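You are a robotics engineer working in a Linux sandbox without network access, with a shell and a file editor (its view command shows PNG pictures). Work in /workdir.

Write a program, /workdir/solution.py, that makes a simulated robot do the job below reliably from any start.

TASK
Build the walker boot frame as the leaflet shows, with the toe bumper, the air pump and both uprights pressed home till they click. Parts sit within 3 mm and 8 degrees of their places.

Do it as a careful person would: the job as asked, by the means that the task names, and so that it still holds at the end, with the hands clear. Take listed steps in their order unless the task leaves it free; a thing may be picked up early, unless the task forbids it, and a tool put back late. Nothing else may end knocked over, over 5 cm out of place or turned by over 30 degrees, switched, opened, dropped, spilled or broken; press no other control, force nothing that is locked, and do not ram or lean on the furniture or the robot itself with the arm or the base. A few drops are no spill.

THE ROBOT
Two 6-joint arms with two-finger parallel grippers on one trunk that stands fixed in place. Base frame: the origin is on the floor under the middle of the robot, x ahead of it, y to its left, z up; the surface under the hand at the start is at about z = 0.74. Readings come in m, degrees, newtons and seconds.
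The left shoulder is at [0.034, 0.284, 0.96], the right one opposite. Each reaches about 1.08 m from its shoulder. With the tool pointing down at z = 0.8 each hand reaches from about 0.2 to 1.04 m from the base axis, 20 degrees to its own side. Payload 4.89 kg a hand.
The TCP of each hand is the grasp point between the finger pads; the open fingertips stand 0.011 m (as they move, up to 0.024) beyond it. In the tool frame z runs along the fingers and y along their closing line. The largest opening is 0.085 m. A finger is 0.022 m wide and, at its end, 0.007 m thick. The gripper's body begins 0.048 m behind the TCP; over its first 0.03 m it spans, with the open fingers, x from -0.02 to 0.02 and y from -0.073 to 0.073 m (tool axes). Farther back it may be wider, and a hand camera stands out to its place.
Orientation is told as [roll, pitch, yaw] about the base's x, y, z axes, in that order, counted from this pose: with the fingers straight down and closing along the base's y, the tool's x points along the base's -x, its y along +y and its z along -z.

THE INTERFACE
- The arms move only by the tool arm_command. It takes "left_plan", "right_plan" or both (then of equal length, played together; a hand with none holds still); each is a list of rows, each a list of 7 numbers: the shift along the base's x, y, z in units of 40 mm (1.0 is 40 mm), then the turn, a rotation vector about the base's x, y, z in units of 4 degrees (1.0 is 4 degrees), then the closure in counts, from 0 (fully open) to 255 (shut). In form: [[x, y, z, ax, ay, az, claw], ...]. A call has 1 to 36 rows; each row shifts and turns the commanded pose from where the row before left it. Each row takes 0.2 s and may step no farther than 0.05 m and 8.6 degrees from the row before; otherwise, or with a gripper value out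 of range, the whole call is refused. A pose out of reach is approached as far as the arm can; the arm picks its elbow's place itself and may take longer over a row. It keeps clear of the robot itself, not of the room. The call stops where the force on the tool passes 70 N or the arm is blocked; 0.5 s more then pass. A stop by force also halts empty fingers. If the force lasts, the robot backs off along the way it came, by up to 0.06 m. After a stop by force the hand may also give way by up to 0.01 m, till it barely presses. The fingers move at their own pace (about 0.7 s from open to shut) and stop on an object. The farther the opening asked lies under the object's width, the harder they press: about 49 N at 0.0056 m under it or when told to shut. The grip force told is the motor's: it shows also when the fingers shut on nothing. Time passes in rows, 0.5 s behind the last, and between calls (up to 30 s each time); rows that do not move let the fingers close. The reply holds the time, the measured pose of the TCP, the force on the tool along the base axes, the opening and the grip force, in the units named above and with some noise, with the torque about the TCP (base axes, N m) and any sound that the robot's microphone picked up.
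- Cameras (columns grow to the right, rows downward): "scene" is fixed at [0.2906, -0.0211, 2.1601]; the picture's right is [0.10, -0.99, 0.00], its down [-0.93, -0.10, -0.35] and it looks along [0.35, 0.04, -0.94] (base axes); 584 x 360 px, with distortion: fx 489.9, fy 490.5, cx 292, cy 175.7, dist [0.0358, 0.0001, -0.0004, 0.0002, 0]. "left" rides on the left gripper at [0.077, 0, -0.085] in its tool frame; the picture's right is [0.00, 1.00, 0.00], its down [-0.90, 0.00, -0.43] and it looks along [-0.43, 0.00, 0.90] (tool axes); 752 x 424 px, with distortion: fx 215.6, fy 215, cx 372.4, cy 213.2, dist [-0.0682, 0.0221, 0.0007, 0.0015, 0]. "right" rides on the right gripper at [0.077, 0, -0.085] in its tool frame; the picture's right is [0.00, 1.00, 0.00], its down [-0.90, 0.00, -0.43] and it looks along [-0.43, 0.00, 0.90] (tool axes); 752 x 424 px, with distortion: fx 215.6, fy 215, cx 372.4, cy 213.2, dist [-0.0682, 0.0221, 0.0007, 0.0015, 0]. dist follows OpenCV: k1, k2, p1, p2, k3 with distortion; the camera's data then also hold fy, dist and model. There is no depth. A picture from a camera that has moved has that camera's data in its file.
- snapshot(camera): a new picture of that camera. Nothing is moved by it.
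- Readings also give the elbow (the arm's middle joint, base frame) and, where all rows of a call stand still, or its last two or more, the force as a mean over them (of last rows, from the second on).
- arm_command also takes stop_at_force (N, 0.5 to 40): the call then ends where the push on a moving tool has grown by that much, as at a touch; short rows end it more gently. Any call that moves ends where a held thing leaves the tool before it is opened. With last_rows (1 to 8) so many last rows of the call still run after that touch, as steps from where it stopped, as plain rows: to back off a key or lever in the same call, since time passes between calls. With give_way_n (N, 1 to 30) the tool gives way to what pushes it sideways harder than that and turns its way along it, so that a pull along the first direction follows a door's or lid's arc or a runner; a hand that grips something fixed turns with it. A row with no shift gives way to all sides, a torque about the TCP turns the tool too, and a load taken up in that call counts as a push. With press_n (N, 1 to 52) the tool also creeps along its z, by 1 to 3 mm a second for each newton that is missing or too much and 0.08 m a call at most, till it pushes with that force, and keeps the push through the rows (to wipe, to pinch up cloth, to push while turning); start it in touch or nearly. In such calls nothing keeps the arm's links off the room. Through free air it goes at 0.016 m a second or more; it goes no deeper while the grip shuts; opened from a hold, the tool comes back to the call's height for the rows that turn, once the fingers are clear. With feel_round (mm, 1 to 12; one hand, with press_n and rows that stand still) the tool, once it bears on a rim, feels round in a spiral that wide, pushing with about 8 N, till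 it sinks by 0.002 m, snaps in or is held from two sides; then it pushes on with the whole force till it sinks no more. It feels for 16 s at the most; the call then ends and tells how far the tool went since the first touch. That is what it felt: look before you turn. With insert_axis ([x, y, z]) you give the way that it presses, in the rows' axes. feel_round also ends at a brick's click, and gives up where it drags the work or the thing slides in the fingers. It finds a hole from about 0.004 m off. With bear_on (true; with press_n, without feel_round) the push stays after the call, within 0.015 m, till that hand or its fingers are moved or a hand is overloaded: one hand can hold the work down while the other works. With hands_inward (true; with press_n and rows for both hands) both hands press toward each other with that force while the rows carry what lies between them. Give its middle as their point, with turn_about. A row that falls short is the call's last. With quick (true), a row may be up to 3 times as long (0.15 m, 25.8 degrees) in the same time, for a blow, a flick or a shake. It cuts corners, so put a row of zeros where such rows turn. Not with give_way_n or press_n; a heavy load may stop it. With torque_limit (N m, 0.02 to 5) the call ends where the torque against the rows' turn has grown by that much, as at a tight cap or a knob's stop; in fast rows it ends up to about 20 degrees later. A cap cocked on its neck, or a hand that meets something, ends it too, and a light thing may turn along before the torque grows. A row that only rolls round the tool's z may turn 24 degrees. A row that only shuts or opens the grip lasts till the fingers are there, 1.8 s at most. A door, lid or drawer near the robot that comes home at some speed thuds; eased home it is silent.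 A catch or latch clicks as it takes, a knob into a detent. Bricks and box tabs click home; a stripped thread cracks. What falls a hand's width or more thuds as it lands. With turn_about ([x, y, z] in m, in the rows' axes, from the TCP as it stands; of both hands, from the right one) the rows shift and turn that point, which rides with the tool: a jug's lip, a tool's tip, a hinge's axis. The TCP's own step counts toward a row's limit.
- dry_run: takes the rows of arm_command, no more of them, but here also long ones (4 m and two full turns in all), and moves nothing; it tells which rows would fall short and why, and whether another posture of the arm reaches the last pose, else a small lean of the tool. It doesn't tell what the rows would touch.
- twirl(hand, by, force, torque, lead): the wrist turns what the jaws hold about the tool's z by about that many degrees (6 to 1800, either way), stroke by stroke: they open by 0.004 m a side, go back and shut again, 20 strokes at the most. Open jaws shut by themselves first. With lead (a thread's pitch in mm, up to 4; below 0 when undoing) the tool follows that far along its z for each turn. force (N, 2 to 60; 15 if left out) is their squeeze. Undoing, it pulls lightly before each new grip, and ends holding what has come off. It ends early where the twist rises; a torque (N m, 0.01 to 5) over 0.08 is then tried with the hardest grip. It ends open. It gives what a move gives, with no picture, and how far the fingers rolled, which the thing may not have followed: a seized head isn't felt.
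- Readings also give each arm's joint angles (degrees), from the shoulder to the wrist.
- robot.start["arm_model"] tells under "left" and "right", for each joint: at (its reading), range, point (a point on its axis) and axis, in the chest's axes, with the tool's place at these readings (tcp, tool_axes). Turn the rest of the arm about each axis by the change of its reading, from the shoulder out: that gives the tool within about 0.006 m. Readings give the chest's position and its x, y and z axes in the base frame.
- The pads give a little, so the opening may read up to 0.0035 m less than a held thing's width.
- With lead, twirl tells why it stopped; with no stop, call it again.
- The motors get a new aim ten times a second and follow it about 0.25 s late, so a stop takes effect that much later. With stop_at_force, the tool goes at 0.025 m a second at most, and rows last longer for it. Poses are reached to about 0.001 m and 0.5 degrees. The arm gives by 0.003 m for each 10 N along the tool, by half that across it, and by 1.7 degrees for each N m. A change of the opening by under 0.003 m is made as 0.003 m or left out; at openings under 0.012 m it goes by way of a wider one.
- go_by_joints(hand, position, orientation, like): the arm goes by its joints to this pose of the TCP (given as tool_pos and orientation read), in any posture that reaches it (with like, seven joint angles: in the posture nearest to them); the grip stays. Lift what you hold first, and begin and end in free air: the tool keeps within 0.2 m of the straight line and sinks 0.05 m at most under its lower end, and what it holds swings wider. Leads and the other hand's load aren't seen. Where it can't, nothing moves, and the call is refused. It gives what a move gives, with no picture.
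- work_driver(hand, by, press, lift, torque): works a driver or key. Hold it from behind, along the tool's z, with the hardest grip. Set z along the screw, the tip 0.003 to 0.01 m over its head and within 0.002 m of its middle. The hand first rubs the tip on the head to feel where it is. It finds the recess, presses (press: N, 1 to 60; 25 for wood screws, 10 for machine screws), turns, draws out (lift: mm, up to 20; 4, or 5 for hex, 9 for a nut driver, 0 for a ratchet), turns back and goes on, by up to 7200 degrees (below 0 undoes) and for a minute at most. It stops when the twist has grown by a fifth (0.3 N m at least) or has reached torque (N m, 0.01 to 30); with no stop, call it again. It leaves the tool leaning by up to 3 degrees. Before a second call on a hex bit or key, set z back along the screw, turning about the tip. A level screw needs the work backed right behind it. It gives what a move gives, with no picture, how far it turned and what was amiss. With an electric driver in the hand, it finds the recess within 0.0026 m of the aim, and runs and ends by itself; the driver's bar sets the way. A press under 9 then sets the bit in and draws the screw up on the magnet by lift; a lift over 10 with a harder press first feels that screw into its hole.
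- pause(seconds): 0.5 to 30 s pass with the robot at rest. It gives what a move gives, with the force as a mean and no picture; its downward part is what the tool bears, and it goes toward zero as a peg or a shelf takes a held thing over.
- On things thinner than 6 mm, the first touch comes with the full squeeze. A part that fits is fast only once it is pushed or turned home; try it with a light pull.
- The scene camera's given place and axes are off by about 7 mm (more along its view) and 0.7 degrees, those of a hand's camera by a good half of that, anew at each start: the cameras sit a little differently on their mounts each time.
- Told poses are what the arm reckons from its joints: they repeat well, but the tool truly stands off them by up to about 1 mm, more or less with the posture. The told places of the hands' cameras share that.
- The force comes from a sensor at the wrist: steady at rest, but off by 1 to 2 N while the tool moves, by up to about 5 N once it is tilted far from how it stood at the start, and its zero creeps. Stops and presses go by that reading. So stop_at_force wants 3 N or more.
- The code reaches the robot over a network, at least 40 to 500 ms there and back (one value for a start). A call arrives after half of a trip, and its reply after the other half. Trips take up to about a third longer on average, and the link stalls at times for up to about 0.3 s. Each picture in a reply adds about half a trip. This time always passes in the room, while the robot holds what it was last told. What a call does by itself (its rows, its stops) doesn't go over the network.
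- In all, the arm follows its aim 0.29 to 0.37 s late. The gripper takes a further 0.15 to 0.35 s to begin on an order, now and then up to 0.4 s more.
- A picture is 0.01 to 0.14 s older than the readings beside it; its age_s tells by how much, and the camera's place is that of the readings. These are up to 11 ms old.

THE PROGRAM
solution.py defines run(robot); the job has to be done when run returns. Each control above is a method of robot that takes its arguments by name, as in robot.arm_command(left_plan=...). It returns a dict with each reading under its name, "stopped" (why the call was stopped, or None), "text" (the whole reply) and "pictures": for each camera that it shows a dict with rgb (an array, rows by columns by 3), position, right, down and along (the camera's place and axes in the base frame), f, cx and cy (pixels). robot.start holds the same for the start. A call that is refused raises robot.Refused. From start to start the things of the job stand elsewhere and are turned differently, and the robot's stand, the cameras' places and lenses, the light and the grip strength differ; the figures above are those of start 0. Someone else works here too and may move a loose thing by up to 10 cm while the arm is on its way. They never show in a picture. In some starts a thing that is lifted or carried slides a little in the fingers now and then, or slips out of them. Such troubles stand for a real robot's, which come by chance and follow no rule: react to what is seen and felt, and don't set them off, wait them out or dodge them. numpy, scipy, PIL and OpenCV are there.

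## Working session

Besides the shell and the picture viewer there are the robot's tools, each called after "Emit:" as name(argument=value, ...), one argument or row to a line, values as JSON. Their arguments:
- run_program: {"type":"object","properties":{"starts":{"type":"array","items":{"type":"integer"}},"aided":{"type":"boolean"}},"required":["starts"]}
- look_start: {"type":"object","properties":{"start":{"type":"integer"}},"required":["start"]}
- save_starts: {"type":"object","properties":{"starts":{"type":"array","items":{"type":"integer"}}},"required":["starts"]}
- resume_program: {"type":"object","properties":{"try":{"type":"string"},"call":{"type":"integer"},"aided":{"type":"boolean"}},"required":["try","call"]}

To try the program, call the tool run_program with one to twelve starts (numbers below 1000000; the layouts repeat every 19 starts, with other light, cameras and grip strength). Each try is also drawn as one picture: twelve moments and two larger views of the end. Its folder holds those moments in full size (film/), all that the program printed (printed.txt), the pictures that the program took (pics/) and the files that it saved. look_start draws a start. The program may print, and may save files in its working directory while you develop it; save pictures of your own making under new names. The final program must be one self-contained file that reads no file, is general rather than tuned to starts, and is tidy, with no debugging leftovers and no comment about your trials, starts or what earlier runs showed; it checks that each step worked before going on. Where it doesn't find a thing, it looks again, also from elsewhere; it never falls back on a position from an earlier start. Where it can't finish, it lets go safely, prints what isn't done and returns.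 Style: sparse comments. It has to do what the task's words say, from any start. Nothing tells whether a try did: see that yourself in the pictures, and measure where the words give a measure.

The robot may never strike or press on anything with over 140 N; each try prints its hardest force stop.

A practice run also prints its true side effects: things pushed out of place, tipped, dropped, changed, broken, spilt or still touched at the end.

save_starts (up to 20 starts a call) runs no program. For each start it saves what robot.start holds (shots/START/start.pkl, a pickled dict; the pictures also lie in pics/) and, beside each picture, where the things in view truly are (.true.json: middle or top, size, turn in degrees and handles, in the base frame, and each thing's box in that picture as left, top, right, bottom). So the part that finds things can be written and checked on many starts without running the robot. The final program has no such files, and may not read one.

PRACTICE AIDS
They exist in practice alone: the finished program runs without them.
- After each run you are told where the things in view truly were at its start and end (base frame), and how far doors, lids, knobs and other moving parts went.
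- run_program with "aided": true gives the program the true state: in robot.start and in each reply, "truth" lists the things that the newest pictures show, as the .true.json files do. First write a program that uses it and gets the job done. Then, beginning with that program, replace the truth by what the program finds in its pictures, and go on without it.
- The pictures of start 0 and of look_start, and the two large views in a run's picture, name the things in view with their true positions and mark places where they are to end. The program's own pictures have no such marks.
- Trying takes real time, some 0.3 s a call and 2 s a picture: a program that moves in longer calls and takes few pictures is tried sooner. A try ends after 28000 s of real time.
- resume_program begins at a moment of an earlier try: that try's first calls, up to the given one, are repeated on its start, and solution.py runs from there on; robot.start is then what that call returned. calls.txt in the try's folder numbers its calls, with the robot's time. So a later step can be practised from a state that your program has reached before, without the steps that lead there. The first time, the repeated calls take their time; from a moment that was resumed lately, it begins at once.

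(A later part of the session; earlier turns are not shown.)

```bash
cd /workdir && wc -l src/* solution.py solution_047.py && cat build.sh dev.sh drop3.txt
```

```text
   116 src/a_geom.py
   185 src/b_shapes.py
   341 src/c_vision.py
   257 src/d_arm.py
   171 src/e_parts.py
   271 src/f_scene.py
   218 src/g_handling.py
   359 src/h_job.py
  1918 solution.py
  1888 solution_047.py
  5724 total
#!/bin/bash
# usage: build.sh [tail.py]
cd /workdir; cat src/[a-z]_*.py > lib.py; cat lib.py $@ > solution.py; python -m py_compile solution.py
#!/bin/bash
# usage: dev.sh  (body of def go(j) on stdin)
cd /workdir; cat src/[a-z]_*.py > lib.py; python -m py_compile lib.py
{ echo "import sys; sys.path.insert(0,'/workdir')"; echo "from harness import *"; cat; echo; echo "def run(robot): session(robot,getattr(lib,'Job',Scene),go)"; } > solution.py; python -m py_compile solution.py
import random
ARMED=[None,0]
_send=lib.Arm.send
def send(self,strides,**o):
    if self.held is ARMED[0] and self.held and ARMED[1]>0 and len(strides)>3 and np.abs(strides).sum()>60 and not o and norm((self.tool[:3,3]+np.array(strides)[:,:3].sum(0)-JOB[0].shell.middle)[:2])<110 and random.random()<P:
            k=max(1,int(random.uniform(LO,.98)*len(strides))); ARMED[1]-=1; c=self.claw
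            _send(self,strides[:k]); log('!! DROP at',pp(self.tool@self.held.grip))
            self.claw=counts(self.held.hold.open+3); _send(self,np.zeros((3,6))); self.claw=c; _send(self,np.zeros((3,6)))
            return 'the held thing left the tool'
    return _send(self,strides,**o)
lib.Arm.send=send
def go(j):
    lib.print=lambda *a: log('!!',*a)
    random.seed(int(j.reply['left_tool_pos'][0]*1e4)+SEED)
    if not j.surveyed:
        j.take_stock(); j.persist(j.draw_shell,j.shell); save(j,'shell')
    for p in j.steps:
        if p.placed: continue
        ARMED[:]=p,N(p)
        try:
            j.persist(j.fit_part,p); j.shell.shape.colour+=' '+p.shape.colour; save(j,p.name)
        except Trouble as e:
            log('!! STOPPED',e); print('STOPPED',e); pickle.dump(state(j),open('stop_%s.pkl'%p.name.replace(' ','_'),'wb'))
            if p not in j.sleeves: break
            j.finish()
        if p.name==LAST: save(j,''); return
    save(j,''); log('END'); j.finish(); print('missing',[p.name for p in j.steps if not p.placed])
```

```bash
cd /workdir && cat src/e_parts.py src/g_handling.py
```

```text
# ---------------------------------------------------------------- how each part is handled

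ASKEW = 3


class Hold:
    """A way to grip a part: the tool's pose in the part's frame, from that of the fingertips, and the openings."""

    def __init__(self, tips, width, spare=6.0, squeeze=8.0, rank=0):
        self.tool, self.rank = tips @ shift(z=-fingertip(width)), rank
        self.width, self.open, self.shut = width, min(round(width + 2 * spare), FULL_OPEN), width - squeeze


def tips_over(x, y, z, side, lean):
    """The pose of the fingertips that has their lower corner at the height z."""
    return hand_pose((x, y, z + 11 * abs(np.sin(np.radians(lean)))), side, lean)


def pinches(shape, lines, squeeze=8.0, clear=2.3):
    """Grips from all round each line (point, direction, width) that stay clear of what the part may lie on."""
    holds = []
    for (rank, spare, short), (at, axis, width) in itertools.product(((0, 6, 0), (1, 3.5, 0), (2, 3.5, 5)), lines):
        for angle, across in itertools.product(range(0, 360, 15), (axis, -axis)):
            along = carry(turn(axis, angle), np.roll(axis, 1))
            room = shape.size / 2 + np.sign(along) * (shape.middle - at) - clear - 11 * np.sqrt(abs(1 - along ** 2))
            depth = min(14, *(room / np.maximum(abs(along), 0.6))[abs(along) > 0.6]) - short
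            tips = frame(np.c_[np.cross(across, along), across, along], at + depth * along)
            hold = Hold(tips, width, spare, squeeze, rank)
            if short < shape.size.min() / 3 and gap(hold.tool @ gripper_boxes(hold.open + 6), shape.boxes) > 0:
                holds.append(hold)
    return holds


def skewed(shape, pose, hold, amounts):
    """The hold moved along the part, drawn back and turned, by amounts from -1 to 1. Closing straightens the part."""
    along, back, tilt, lean, twist = amounts * [0.35 * shape.size.max(), 7, 24, 10, 22]
    slope = np.arcsin((pose @ hold.tool)[2, 1])
    back = abs(back) + hold.width / 2 * (abs(np.sin(slope - np.radians(tilt))) - abs(np.sin(slope)))
    tips = shift(*along * np.eye(3)[shape.size.argmax()]) @ hold.tool @ shift(z=fingertip(hold.width) - back)
    spare = 3.5 + 0.2 * max(abs(tilt), abs(twist))
    return Hold(nudged(tips, [0, 0, 0, tilt, lean, twist]), hold.width, spare, hold.width - hold.shut, ASKEW)


def encloses(shape, hold):
    """Whether the open fingers pass the part and both pads meet it as they close."""
    tip = fingertip(hold.width)
    pads = [box((-7, 7), (s * (hold.width / 2 - 4), s * hold.open / 2), (tip - 25, tip - 4)) for s in (-1, 1)]
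    return gap(hold.tool @ gripper_boxes(hold.open), shape.boxes, 3) > 2 \
        and all(gap(hold.tool @ pad[None], shape.boxes, 1) < 0 for pad in pads)


class Part:
    """A thing on the table. It has a pose where it lies, a grip while it is held, and a seat on the shell.

    holds      grips from which it can be fitted, the best first
    spares     further grips, good for moving it elsewhere or turning it over
    alike      turns that leave it looking the same
    sides      turns that bring it onto another side on which it can rest
    tilts      angles about its y axis from which it topples back when let go
    entry      the height over its seat at which it meets the shell
    play       how far it may be off, along and across the shell, and still go in
    shoulder   the height over its seat of a step that it has to pass
    clicks     whether it is pressed home
    steady_at  where on the shell the other hand holds that down meanwhile, and from which side
    soft       the width under which it squashes in a grip"""

    def __init__(self, name, shape, seat=None, level=0.0, holds=(), spares=(), alike=(), sides=(), tilts=(), entry=0.0,
                 play=(0.5, 0.5), shoulder=None, clicks=False, steady_at=None, soft=0.0):
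        self.name, self.shape, self.seat, self.holds, self.spares = name, shape, seat, holds, spares
        self.alike, self.sides, self.tilts = [np.eye(4), *alike], [np.eye(4), *sides], tilts
        self.entry, self.play, self.shoulder = entry, play, shoulder
        self.clicks, self.steady_at, self.soft = clicks, steady_at, soft
        self.rest = shift(z=TABLE + level)
        self.pose = self.home = self.last_seen = self.grip = self.hold = None
        self.slant = np.eye(4)
        self.placed = False

    @property
    def seated_tool(self):
        """The pose in the shell's frame at which the tool has brought the held part to its seat."""
        return self.seat @ self.slant @ inv(self.grip)

    @property
    def middle(self):
        return carry(self.pose, self.shape.middle)

    @property
    def lift(self):
        """How high it is carried at the least. A part that is held askew may droop."""
        return 25 + 0.2 * self.shape.size.max() * (self.hold.rank == ASKEW)

    def tilted(self, place, angle):
        """The pose from which it topples onto the place."""
        pose = place @ turn(Y, angle)
        lying, leaning = carry(place, self.shape.points), carry(pose, self.shape.points)
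        low = leaning[:, 2].argmin()
        return shift(*(lying[low] - leaning[low])[:2], lying[:, 2].min() - leaning[low, 2]) @ pose

    def around(self, distance):
        return self.middle[:2] + [[-distance], [distance]]

    def settled(self):
        """Its pose, freed of any rise or tilt against the way it rests."""
        spin = self.pose[:3, :3] @ self.rest[:3, :3].T
        lying = turn(Z, heading([spin[0, 0] + spin[1, 1], spin[1, 0] - spin[0, 1]])) @ self.rest
        return shift(*(self.middle - carry(lying, self.shape.middle))[:2]) @ lying


def foam(name, shape, bottom, widths, **details):
    """Foam is held lightly, as its holes narrow in a grip. 'widths' tells where it can be gripped, the best first."""
    x, width = widths[0]
    holds = [Hold(tips_over(x, 0, 2.2, 180, lean), width, 5, 5.5) for lean in (0, 7, 14)]
    spares = pinches(shape, [(np.array([x, 0, 4.5]), Y, width) for x, width in widths], 7)
    return Part(name, shape, shift(PEG_X, 0, bottom), holds=holds, spares=spares, entry=PEG_TOP - bottom,
                play=(0.8, 0.8), soft=58.3, **details)


def insole():
    shape = insole_shape()
    return foam("insole", shape, INSIDE, [(97, 58.7), (82, 59), (66, 63)], level=18, alike=[shape.turned(X, 180)])


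def wedges():
    kinds = [("green", 119.1, [88, 50, 8]), ("yellow", 92.2, [50, 30, 8]), ("red", 66.1, [26, 8])]
    shapes = [(wedge_shape(colour, end), [(x, 58) for x in xs]) for colour, end, xs in kinds]
    return [foam(f"{shape.colour} wedge", shape, INSIDE + 8 + 9 * k, widths, sides=[shape.turned(X, 180)],
                 tilts=(55, -55, 70, -70)) for k, (shape, widths) in enumerate(shapes)]


def pump():
    shape = pump_shape()
    holds = [Hold(hand_pose((0, 0, 20), side, lean) @ shift(z=12), 36, 9)
             for lean in (15, 25, 35, 45) for side in (180, 210)]
    spares = pinches(shape, [(18 * Z, Y, 36)], 8, 4)
    return Part("pump", shape, shift(NIPPLE_X, 0, BOSS_TOP), holds=holds, spares=spares,
                alike=[turn(Z, angle) for angle in range(15, 360, 15)], sides=[turn(Y, 107)],
                entry=NIPPLE_TOP - BOSS_TOP, play=(0.6, 0.6), clicks=True, steady_at=(42, 0, INSIDE + 8, 0), soft=37.3)


def bumper():
    shape = bumper_shape()
    holds = [Hold(tips_over(0, 0, 12, -90, lean), 30.4) for lean in (10, 20, 30, 40)]
    return Part("bumper", shape, shift(TONGUE_X + 3.5, 0, INSIDE), holds=holds,
                spares=pinches(shape, [(shape.middle, X, 30.4), (shape.middle, Z, 36)]), entry=TONGUE_TOP - INSIDE,
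                clicks=True, steady_at=(SOCKET_X, -SOCKET_Y, SOCKET_TOP, 180))


def on_uprights(name, shape, seat, **details):
    return [Part(f"{side} {name}", shape, shift(SOCKET_X, y, SOCKET_FOOT) @ seat, **details)
            for side, y in (("far", SOCKET_Y), ("near", -SOCKET_Y))]


def uprights():
    shape = upright_shape()
    holds = [Hold(tips_over(x, 0, -11, 180, lean), 38) for lean in (-45, -37, -29) for x in (115, 130)]
    spares = pinches(shape, [(x * X, Y, width) for x, width in ((108, 38), (132, 38), (68, 44))], clear=1.4)
    return on_uprights("upright", shape, frame(np.c_[Z, -X, -Y]), level=21, holds=holds, spares=spares,
                       alike=[turn(X, 180)], entry=SOCKET_TOP - SOCKET_FOOT, play=(2.5, 0.45), clicks=True)


def sleeves(name, shape, step, shoulder=None, through=True):
    """Guides and tips are taken from the heel's side, so that the upright passes between the fingers."""
    holds = [Hold(tips_over(x, 0, 2.5, 180, lean), 16) for lean in (40, 46, 34) for x in (-2, -9)]
    widths = shape.size + [0.6, 0.4, 0]
    spares = pinches(shape, [(shape.middle, np.eye(3)[k], widths[k]) for k in (1, 0, 2)], clear=3)
    alike = [shape.turned(axis, 180) for axis in (Z, X, Y)[:3 if through else 1]]
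    sides = [turn(X, angle) for angle in (90, 180)[:1 if through else 2]]
    return on_uprights(name, shape, shift(z=step), holds=holds, spares=spares, alike=alike, sides=sides,
                       entry=215 - step, play=(2.5, 0.45), shoulder=shoulder)


# ---------------------------------------------------------------- taking, carrying and putting down

IN_HAND = (1.5, 1, 0.8, 0.4, 1.5, 0.6, 0.02)
HEADINGS = (-90, -110, -70, -135, 90, 70, 110, 45, 180, 0)


class Handler(Scene):

    def fits(self, arm, pose, hold, margin, part, rise=50):
        """Whether the arm can come down to the pose and keep 'margin' from the things beside its fingers."""
        if pose[2, 2] > -0.45 or abs(pose[2, 1]) > 0.6 or not arm.within_reach(pose):
            return False
        under, beside, up = self.ground(part), self.upstanding(part), approach(pose)

        def clear(boxes):
            return gap(boxes, under, 0) > -1 and gap(boxes, beside, margin + 1) > margin

        if not all(clear(shift(*height * up) @ pose @ gripper_boxes(hold.open)) for height in (0, 20, 60, 100, 140)):
            return False
        joints = arm.solve(pose)
        return joints is not None and arm.solve(shift(*rise * up) @ pose) is not None \
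            and clear(arm.body(joints, hold.open, loaded=False))

    def fitting_holds(self, part):
        """The arms and holds with which the part can be brought down to its seat."""
        seat = self.shell.pose @ part.seat
        lift = part.entry if part in self.foams else 0
        return [(arm, hold) for hold in part.holds for arm in self.arms
                if self.fits(arm, shift(z=lift) @ seat @ hold.tool, hold, 1, part, rise=part.entry - lift + 32)]

    def can_take(self, arm, pose, hold, margin, part):
        """Whether the arm can come down to the part and has it in sight on the way."""
        tool, points = pose @ hold.tool, carry(pose, part.shape.points)
        eyes = (carry(tool, MOUNT[:3, 3]) + height * approach(tool) for height in (50, 12))
        return self.fits(arm, tool, hold, margin, part) \
            and all(hidden(eye, points, self.upstanding(part)).mean() < 0.5 for eye in eyes)

    def way_to_take(self, part, pose, options, margin):
        for (arm, hold), alike in itertools.product(options, part.alike):
            if self.can_take(arm, pose @ alike, hold, margin, part):
                return arm, hold, pose @ alike
        return None

    def places(self, part):
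        """Free poses in which the part could be put down."""
        shape, board, everything = part.shape, self.board, self.boxes(part)
        sites = [carry(board.pose, (x, 0, 8)) for x in (-10, 15, -35)]
        for x, y in itertools.product((690, 800), (60, -410)):
            sites.append(max(grid([[x, y], [x + 110, y + 420]], 30, TABLE).reshape(-1, 3),
                             key=lambda site: gap(shift(*site)[None], everything, 90) - 0.02 * abs(site[1])))
        poses = []
        for side, site, yaw in itertools.product(part.sides, sites, HEADINGS):
            pose = turn(Z, yaw) @ side @ shift(*-shape.middle)
            poses.append(shift(*site - carry(pose, shape.points)[:, 2].min() * Z) @ pose)
        poses += [twin.home for twin in self.steps if twin.shape is shape]
        others = self.boxes(part, board)
        return [pose for pose in poses if gap(pose @ shape.boxes, others) > 20
                and gap(shift(z=4) @ pose @ shape.boxes, board.pose @ board.shape.boxes) > 0]

    def plain_ways(self, part):
        """Every spare hold with either arm, the steepest first."""
        return sorted(itertools.product(part.spares, [part.pose @ alike for alike in part.alike], self.arms),
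                      key=lambda way: round((way[1] @ way[0].tool)[2, 2] + 0.25 * way[0].rank, 1))

    def skew_ways(self, part):
        """For a part in an awkward place: holds that are more and more askew and off its middle."""
        chance, ways = np.random.default_rng(self.picks), []
        plain = [(hold, pose, arm) for hold, pose, arm in self.plain_ways(part)
                 if hold.rank == 0 and (pose @ hold.tool)[2, 2] < -0.45 and abs((pose @ hold.tool)[2, 1]) < 0.6]
        for amount in np.linspace(0.4, 1, 30000) if plain else ():
            hold, pose, arm = plain[chance.integers(len(plain))]
            hold = skewed(part.shape, pose, hold, amount * chance.uniform(-1, 1, 5))
            if arm.within_reach(pose @ hold.tool) and encloses(part.shape, hold) \
                    and self.can_take(arm, pose, hold, 1.5, part):
                ways.append((hold, pose, arm))
                if len(ways) > 5:
                    break
        return ways

    def relay(self, part, options, ways):
        """Moves the part a step toward lying where and how it can be taken for fitting. Says whether it could."""
        places = self.places(part)
        for _ in range(3):
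            flat = [place for place in places if self.way_to_take(part, place, options, 6)]
            tilted = [part.tilted(place, angle) for angle in part.tilts for place in flat]
            for goals, margin, (hold, pose, arm) in itertools.product(filter(None, (flat, tilted)), (6, 1.5), ways):
                if self.can_take(arm, pose, hold, margin, part):
                    for place in goals:
                        if self.fits(arm, place @ hold.tool, hold, 6, part):
                            self.pick(arm, part, hold, pose)
                            self.put_down(arm, place)
                            if hold.rank == ASKEW or goals is tilted:
                                self.search(part, part.middle)
                            return True
            options = [(arm, hold) for arm, hold in itertools.product(self.arms, part.spares) if hold.rank == 0
                       and any(self.fits(arm, place @ hold.tool, hold, 6, part) for place in flat + tilted)]
        return False

    def make_room(self, part):
        """Moves away a loose part that lies close by, and on which this one may lean. Says whether it could."""
        for other in self.loose():
            if other is not part and gap(other.pose @ other.shape.boxes, part.pose @ part.shape.boxes) < 20 \
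                    and self.relay(other, self.fitting_holds(other), self.plain_ways(other)):
                self.focus = part
                self.search(part, part.middle)
                return True
        return False

    def fetch(self, part):
        """Takes the part with a hold that suits its seat. Returns the arm that holds it."""
        for arm in self.arms:
            if arm.held is part:
                return arm
        options = self.fitting_holds(part)
        if not options:
            raise Trouble(f"the seat of the {part.name} is out of reach")
        for _ in range(5):
            way = self.way_to_take(part, part.pose, options, 6) or self.way_to_take(part, part.pose, options, 2.5)
            if way:
                self.pick(way[0], part, *way[1:])
                return way[0]
            if not (self.relay(part, options, self.plain_ways(part)) or self.make_room(part)
                    or self.relay(part, options, self.skew_ways(part))):
                break
        raise Trouble(f"there is no way to take the {part.name}")

    def carried(self):
        return [arm.tool @ arm.held.grip @ arm.held.shape.boxes for arm in self.arms if arm.held]

    def refit(self, part, views, spread=CLOSELY, pivot=None, least=0.42):
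        blockers = np.concatenate([self.boxes(part, self.board), *self.carried()])
        fit = adjust(Fit(part.shape, part.settled(), spread, blockers, pivot), views)
        if fit.support < 0.65:
            fit = hopped(fit, views, (5, 5, 0, 0, 0, 0), spread)
        if fit.support < least or fit.latest < 0.7 * least:
            raise Trouble(f"the {part.name} is not where it was")
        part.pose = fit.pose

    def between_pads(self, arm, grip):
        tip = fingertip(arm.opening)
        return gap(grip @ arm.held.shape.boxes, box((-9, 9), (-5, 5), (tip - 35, tip - 1))[None]) <= 0

    def holding(self, arm, view=None):
        """Foam hardly keeps the fingers apart, so it is known by their force and by its colour."""
        part = arm.held
        if not self.between_pads(arm, part.grip):
            return False
        if part in self.foams:
            return view is None or arm.squeezing or view.tinge(part.shape, view.tool @ part.grip, ()) > 0.5
        return arm.opening > part.hold.shut + 1.5

    def check_grip(self, arm, view):
        """Measures how the part sits in the fingers. Says whether the picture showed that."""
        part = arm.held
        squash = min(1.0, arm.opening / part.soft) if part.soft and part.hold.width > 35 else 1.0
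        fit = Fit(part.shape, view.tool @ part.grip, IN_HAND, self.boxes(), view.tool @ shift(z=12), squash)
        fit = follow(fit, view) if self.holding(arm, view) else fit
        grip, felt = inv(view.tool) @ fit.pose, part in self.foams and arm.squeezing
        shown = fit.support > 0.25 and (self.between_pads(arm, grip) or not felt)
        if shown:
            part.grip = grip
        if not self.holding(arm, view):
            raise Trouble(f"the {part.name} is not in the fingers")
        return shown

    def pick(self, arm, part, hold, pose):
        self.focus, self.picks = part, self.picks + 1
        part.rest, part.pose = part.rest @ inv(part.pose) @ pose, pose
        self.park(self.other(arm))
        arm.claw = counts(hold.open)
        up = approach(pose @ hold.tool)
        self.travel(arm, shift(*50 * up) @ pose @ hold.tool)
        views = [self.look(arm)]
        self.refit(part, views, LOOSELY)
        arm.move(shift(*12 * up) @ part.settled() @ hold.tool, stop_at_force=5)
        views.append(self.look(arm))
        self.refit(part, views)
        arm.move(part.pose @ hold.tool, stop_at_force=5)
        miss = inv(arm.tool) @ part.pose @ hold.tool
        if norm(miss[:3, 3]) > 4:
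            raise Trouble(f"something is in the way of the {part.name}")
        for _ in range(2 if part in self.foams else 1):
            arm.jaws(hold.shut)
        part.grip, part.hold, arm.held = shift(miss[0, 3], 0, miss[2, 3]) @ inv(hold.tool), hold, part
        if arm.opening > hold.width + 3.5:
            self.release(arm, hold.open)
            raise Trouble(f"the {part.name} does not lie as it seemed")
        if part is not self.shell:
            off = part.middle - carry(self.shell.pose @ part.seat, part.shape.middle)
            arm.step(max(part.lift, (part.entry + 20 - off[2]) * (norm(off[:2]) < 15)) * Z)
            self.check_grip(arm, self.look(arm))

    def release(self, arm, opening):
        part = arm.held
        part.pose, part.grip, arm.held = arm.tool @ part.grip, None, None
        arm.jaws(opening)

    def put_down(self, arm, place):
        part = arm.held
        self.park(self.other(arm))
        self.travel(arm, shift(z=part.lift) @ place @ inv(part.grip))
        self.check_grip(arm, self.look(arm))
        arm.move(shift(z=20) @ place @ inv(part.grip), stop_at_force=5)
        arm.move(shift(z=-3) @ place @ inv(part.grip), stop_at_force=3.5)
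        self.release(arm, part.hold.open)
        part.rest = place
        arm.step(45 * Z)

    def lay_aside(self, arm):
        part = arm.held
        options = self.fitting_holds(part)
        places = [place for place in self.places(part)
                  if self.fits(arm, shift(z=8) @ place @ inv(part.grip), part.hold, 6, part)]
        if not places:
            raise Trouble(f"there is no place for the {part.name}")
        self.put_down(arm, next((place for place in places if self.way_to_take(part, place, options, 6)), places[0]))
```

```bash
cd /workdir && cat src/h_job.py
```

```text
# ---------------------------------------------------------------- the work

AT_SEAT = (1.5, 1.5, 0.4, 0.1, 0.1, 0.4)


class Job(Handler):

    def workable(self, pose, margin):
        """Whether every step could be done with the shell at this pose."""
        actual, todo = self.shell.pose, [part for part in self.steps if not part.placed]
        self.shell.pose = pose
        try:
            for part in todo:
                options = self.fitting_holds(part)
                if not options or part in self.uprights and not self.way_to_take(part, part.home, options, margin):
                    return False
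                arm, hold = options[0]
                if part.steady_at and self.steadying_pose(arm, part, pose @ part.seat @ hold.tool) is None:
                    return False
                part.placed = True
            return True
        finally:
            self.shell.pose = actual
            for part in todo:
                part.placed = False

    def shell_place(self):
        """A pose for the shell in which the arms reach all its seats, and to which the way is free."""
        shell, others = self.shell, self.boxes(self.shell, *self.fitted())
        start = shell.settled()
        offsets = itertools.product(range(-20, 21, 10), range(-60, 61, 15), (0, 4, -4))
        poses = [shift(895 + x, 80 + y, TABLE) @ turn(Z, -78 + yaw)
                 for x, y, yaw in sorted(offsets, key=lambda by: norm(np.multiply(by, (1, 0.5, 3))))]
        for (margin, brush), pose in itertools.product(((8, 0), (4, 0), (3, 30)), poses):
            rooms = [gap(stepped(start, share * stride(start, pose)) @ shell.shape.boxes, others)
                     for share in np.linspace(0, 1, 7)]
            if rooms[-1] > margin and min(rooms) + brush > min(margin, rooms[0] - 1) and self.workable(pose, margin):
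                return pose
        raise Trouble("there is no place for the shell")

    def draw_shell(self, shell):
        """Draws the shell by its near socket to where the arms can work on it."""
        arm, goal = self.left, self.shell_place()
        if max(np.divide(apart(shell.pose, goal), (5, 2))) < 1:
            return
        holds = [Hold(tips_over(SOCKET_X, -SOCKET_Y, 73, 180, lean), 18.9, spare=10) for lean in (0, 15)]
        holds += [Hold(tips_over(SOCKET_X, -SOCKET_Y, 64, -90, lean), 58, spare=8) for lean in (30, 45)]
        for hold in holds:
            path = [shift(z=z) @ pose @ hold.tool for pose in (shell.pose, goal) for z in (0, 55)]
            if all(arm.solve(shift(8) @ tool) is not None for tool in path) \
                    and all(gap(tool @ gripper_boxes(hold.open), self.boxes(shell)) > 3 for tool in path[:2]):
                break
        else:
            raise Trouble("the shell cannot be taken hold of")
        self.pick(arm, shell, hold, shell.pose)
        arm.step(3 * Z)
        arm.move(shift(z=3) @ goal @ inv(shell.grip), pace=12)
        arm.step(-3 * Z)
        self.release(arm, hold.open)
        arm.step(55 * Z)
        self.refit(shell, [self.look(arm)], LOOSELY)
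        if not self.workable(shell.pose, 2.5):
            raise Trouble("the shell has not come to its place")

    def touch(self, arm, pose, opening=0, rise=25):
        arm.claw = counts(opening)
        self.travel(arm, shift(z=rise) @ pose)
        arm.tare()
        arm.move(shift(z=-6) @ pose, stop_at_force=4)

    def steadying_pose(self, arm, part, tool):
        """Where the other hand can hold the shell down while this one works at the given pose."""
        helper, (*point, end) = self.other(arm), part.steady_at
        busy = np.concatenate([arm.body(arm.solve(shift(z=z) @ tool), 55) for z in (0, part.entry + 30)])
        for lean, side in itertools.product((0, 10, 20, 30, 40), (0, 30) if end else (0, -30, -60, -90)):
            pose = self.shell.pose @ Hold(tips_over(*point, end + side, lean), 0).tool
            joints = helper.solve(pose)
            if joints is not None and helper.solve(shift(z=25) @ pose) is not None:
                body = helper.body(joints, 0)
                if gap(body, busy) > 15 and gap(shift(z=4) @ body, self.boxes(part)) > 1:
                    return pose
        return None

    def steady(self, arm, part):
        """The other hand comes to rest on the shell, so that this does not rock while the part is pressed in."""
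        tool = self.shell.pose @ part.seated_tool
        reached = all(arm.solve(shift(z=z) @ tool) is not None for z in (0, part.entry + 30))
        pose = self.steadying_pose(arm, part, tool) if reached else None
        if pose is None:
            raise Trouble("no hand can hold the shell down")
        self.touch(self.other(arm), pose)
        self.other(arm).bear(12)

    def post(self, part):
        return self.uprights[int(part.seat[1, 3] < 0)]

    def fit_post(self, part, view, spread):
        """How the upright under the part stands off its reckoned pose, as a fit."""
        post = self.post(part)
        stand = self.where(post)
        blockers = np.concatenate([self.boxes(post), *self.carried()])
        return adjust(Fit(post.shape, stand, spread, blockers, stand @ shift(x=200)), [view])

    def hover(self, part, height):
        return shift(z=part.entry + height) @ self.shell.pose @ part.seated_tool

    def choose_slant(self, arm, part):
        """Foam that droops in the fingers is left as slanted as the arm's reach needs it."""
        for angle in (0, -2, -4, -6, -8) if part in self.foams else ():
            part.slant = shift(15) @ turn(Y, angle) @ shift(-15)
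            if arm.solve(self.hover(part, 36)) is not None:
                return

    def aim(self, arm, part):
        """Hovers over the seat and measures it and the held part in the same pictures. Returns the seat's pose."""
        views = []
        for height in (32, 13 if part in self.sleeves else 7):
            arm.move(self.hover(part, height), stop_at_force=8)
            views.append(self.look(arm))
            if not self.check_grip(arm, views[-1]) or max(np.divide(apart(inv(part.grip), part.hold.tool), 15)) > 1:
                raise Trouble(f"the {part.name} sits badly in the fingers")
            self.refit(self.shell, views, AT_SEAT, self.shell.pose @ shift(*part.seat[:3, 3]), 0.28)
        seat = self.shell.pose @ part.seat
        if part in self.sleeves:
            self.aim_from_aside(arm, part)
            fit = self.fit_post(part, views[-1], (0.1, 0.1, 0.7, 0.03, 0.2, 0.03))
            seat = fit.pose @ inv(fit.first) @ seat
        return seat

    def aim_from_aside(self, arm, part):
        """The holding hand sees an upright edge on; the other one sees how the part stands along its width."""
        top, facing = carry(self.where(self.post(part)), 215 * X), heading(-self.shell.pose[:3, 1])
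        stances = [(facing + side, lean) for side in (20, 35, 5) for lean in (35, 25, 45)]
        view = self.look_at(self.other(arm), top, [240], stances)
        if view is None:
            return
        view.fingers = np.concatenate([view.tool @ finger_boxes(self.other(arm).opening),
                                       arm.tool @ finger_boxes(arm.opening)])
        post = self.fit_post(part, view, (2, 2, 1, 0.03, 0.03, 0.4))
        seen = post.pose @ inv(post.first) @ arm.tool
        fit = follow(Fit(part.shape, seen @ part.grip, (2, 0.05, 2, 0.03, 1, 0.03), self.boxes(), seen), view)
        if min(post.support, fit.support) > 0.5:
            part.grip = inv(seen) @ fit.pose

    def slide_in(self, arm, part, seat):
        """Lowers the held part to its seat. Returns the height over the seat at which it stops."""
        shell, depth = seat @ inv(part.seat), 6 if part in self.sleeves else 3.5

        def tool(offset, z):
            return shell @ shift(*offset, z) @ part.seated_tool

        def place():
            return (arm.tool[:3, 3] - tool((0, 0), 0)[:3, 3]) @ shell[:3, :3]

        def go(offset, z):
            arm.move(tool(offset, z), stop_at_force=8 if part.clicks else 3.5)
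            if not self.holding(arm):
                raise Trouble(f"the {part.name} is not in the fingers")

        def feel_past(level, play, doubt):
            """Where the part catches on an edge, tries the likeliest offset that is not yet ruled out."""
            offsets = grid([[-3, -3], [3.05, 3.05]], 0.1, 0)[..., :2]
            chance = np.exp(-norm(offsets / doubt, axis=2))
            for _ in range(16):
                odds = cv2.GaussianBlur(chance, (0, 0), 3)
                offset = offsets[np.unravel_index(odds.argmax(), odds.shape)]
                go(offset, level + 3)
                go(offset, level - depth - 5.5)
                if place()[2] < level - depth:
                    return offset
                if place()[2] > level + 4.5:
                    break
                chance[(abs(offsets - place()[:2]) < play).all(2)] *= 0.07
            raise Trouble(f"the {part.name} does not go on")

        arm.tare()
        offset = feel_past(part.entry, part.play, 0.8)
        if part.shoulder:
            offset = feel_past(part.shoulder, (0.45, 9), (0.7, 0.01))
        go(offset, -3)
        for _ in range(2):
            if part in self.sleeves and place()[2] > 3:
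                go(offset, -3)
        return place()[2]

    def press_home(self, arm, due, helper=None):
        """Presses harder and harder until the clicks are as many as are due. Says whether they came."""
        for _ in range(16):
            if self.clicks >= due or arm.force[2] > 54:
                break
            if helper:
                helper.bear(np.clip(arm.force[2] + 10, 28, 50))
            arm.lean_on(arm.force[2] + 10)
        arm.bear(0)
        return self.clicks >= due

    def press_upright(self, post):
        """Presses on an upright's top until a click is heard. Any sideways push would undo that."""
        top = carry(self.where(post), (215 + 4 * self.sleeves[self.uprights.index(post) - 2].placed) * X)
        poses = [Hold(tips_over(*top, heading(-self.shell.pose[:3, 1]), lean), 0).tool for lean in (0, 10, 20, 30)]
        for pose, arm in itertools.product(poses, self.arms):
            if all(arm.solve(shift(z=z) @ pose) is not None for z in (0, 30)):
                self.park(self.other(arm))
                self.touch(arm, pose)
                before = self.clicks
                for _ in range(10):
                    if self.clicks <= before and arm.force[2] < 42:
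                        arm.step(-4 * Z)
                arm.step((25 + 0.6 * arm.force[2]) * Z, 8)
                return

    def secure(self, part):
        """Presses the uprights home again, the one nearest to the part first, for as long as a click is missing."""
        posts = [post for post in self.uprights if post.placed]
        posts.sort(key=lambda post: post is not self.post(part))
        for post in posts[:1] + posts * 2:
            if self.clicks < self.clicks_due():
                self.press_upright(post)
        if self.clicks < self.clicks_due():
            print("A part has come out of its catch, and no click was heard when it was pressed again.")
        self.clicks = self.clicks_due()

    def pat_down(self, arm, part):
        """Presses foam down on both sides of the pegs."""
        pose = self.where(part) @ Hold(tips_over(15, 0, part.shape.size[2], 180, 7), 18).tool
        self.touch(arm, pose, 18, part.entry + 10)
        arm.bear(7)
        arm.step(45 * Z)

    def seated(self, part, views, within=3.2):
        seat, blockers = self.shell.pose @ part.seat, self.boxes(part)
        fit = adjust(Fit(part.shape, seat, (0.7, 0.7, 3, 0.7, 1.5, 1), blockers), views)
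        coloured = part in self.uprights or max(view.tinge(part.shape, fit.pose, blockers) for view in views) > 0
        return coloured and fit.support > 0.45 and norm(fit.change[:3]) < within and norm(fit.change[3:6]) < 5

    def fit_part(self, part):
        arm = self.fetch(part)
        helper = self.other(arm) if part.steady_at else None
        self.choose_slant(arm, part)
        self.travel(arm, self.hover(part, 32))
        if helper:
            self.steady(arm, part)
        seat, due = self.aim(arm, part), self.clicks_due(part)
        try:
            height = self.slide_in(arm, part, seat)
            if height > (5 if part in self.sleeves else 18) or part.clicks and not self.press_home(arm, due, helper):
                raise Trouble(f"the {part.name} does not go home")
        except Trouble:
            arm.step((self.hover(part, 5)[2, 3] - arm.tool[2, 3]) * Z, 20)
            raise
        self.release(arm, part.hold.width + 4 if part in self.foams else part.hold.open)
        part.placed = True
        arm.step(-45 * arm.tool[:3, 2])
        if helper:
            helper.step(50 * Z)
        if part in self.foams and not self.seated(part, [self.look(arm)], 2):
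            self.pat_down(arm, part)
        elif part in self.foams or part.clicks:
            return
        if not self.seated(part, [self.look(arm)]):
            part.placed = False
            raise Trouble(f"the {part.name} is not in its seat")

    def clicks_due(self, *parts):
        return sum(part.clicks for part in {*self.fitted(), *parts})

    def check_shell(self):
        """Follows the shell if it has been moved, looking from well above its uprights."""
        shell, arm = self.shell, self.nearest_arm(self.shell.middle)
        views = [self.look_at(arm, shell.middle, [400], [(side, lean) for lean in (0, 10, 20, 30)])
                 for side in (190, 120)]
        try:
            self.refit(shell, list(filter(None, views)) or [self.look(arm)], LOOSELY)
        except Trouble:
            self.locate(shell, shell.middle)

    def recover(self, again):
        """Lifts the hands clear and finds out how things stand. A part that fails 'again' in one grip is taken anew."""
        part, before = self.focus, self.shell.pose
        for arm in self.arms:
            if not self.parked(arm):
                arm.step(30 * Z)
        holder = next((arm for arm in self.arms if arm.held), None)
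        kept = holder and self.holding(holder, self.look(holder))
        if kept and not again:
            return
        if kept:
            self.lay_aside(holder)
        elif holder:
            self.release(holder, part.hold.open)
        lost = part is not self.shell and not part.placed
        if lost and part.pose is not None:
            part.last_seen, part.pose = part.middle, None
        self.check_shell()
        if lost:
            self.retrieve(part)
        if part is not self.shell and max(np.divide(apart(before, self.shell.pose), (10, 4))) > 1 \
                and not self.workable(self.shell.pose, 2.5):
            self.draw_shell(self.shell)

    def retrieve(self, part):
        """Finds a part that was lost from sight. It may have fallen into its seat."""
        seat = self.shell.pose @ part.seat
        middle = carry(seat, part.shape.middle)
        if norm((part.last_seen - middle)[:2]) < 40 and part is next(step for step in self.steps if not step.placed):
            views = self.look_around(self.nearest_arm(middle), part, middle)
            if views and self.seated(part, views):
                part.pose = part.rest = seat
                part.placed = not part.clicks or self.clicks >= self.clicks_due(part)
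                return
        self.search(part, part.last_seen)

    def persist(self, step, part):
        self.focus, failed = part, []
        for attempt in range(14):
            try:
                if attempt:
                    self.recover(failed[-2:] == [self.picks] * 2)
                if not part.placed:
                    step(part)
                self.secure(part)
                return
            except Trouble as trouble:
                print(f"Trouble: {trouble}.")
                failed.append(self.picks)
                if failed[-5:] == [self.picks] * 5:
                    break
        raise Trouble(f"the {part.name} could not be put in its place")

    def build(self):
        self.take_stock()
        self.persist(self.draw_shell, self.shell)
        for part in self.steps:
            self.persist(self.fit_part, part)
            self.shell.shape.colour += " " + part.shape.colour

    def finish(self):
        """Puts down what is still held and takes the hands away."""
        for arm in sorted(self.arms, key=lambda arm: not arm.held):
            try:
                if arm.held:
                    self.lay_aside(arm)
                self.park(arm)
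            except Trouble:
                if arm.held:
                    arm.step((TABLE + 20 - arm.tool[2, 3]) * Z, stop_at_force=4)
                    self.release(arm, arm.held.hold.open)
                arm.step(80 * Z)


def run(robot):
    job = Job(robot)
    try:
        job.build()
    except Trouble as trouble:
        print(f"Stopped: {trouble}.")
    job.finish()
    missing = [part.name for part in job.steps if not part.placed]
    print(f"Not fitted: {', '.join(missing)}." if missing else "The walker boot frame is built.")
```

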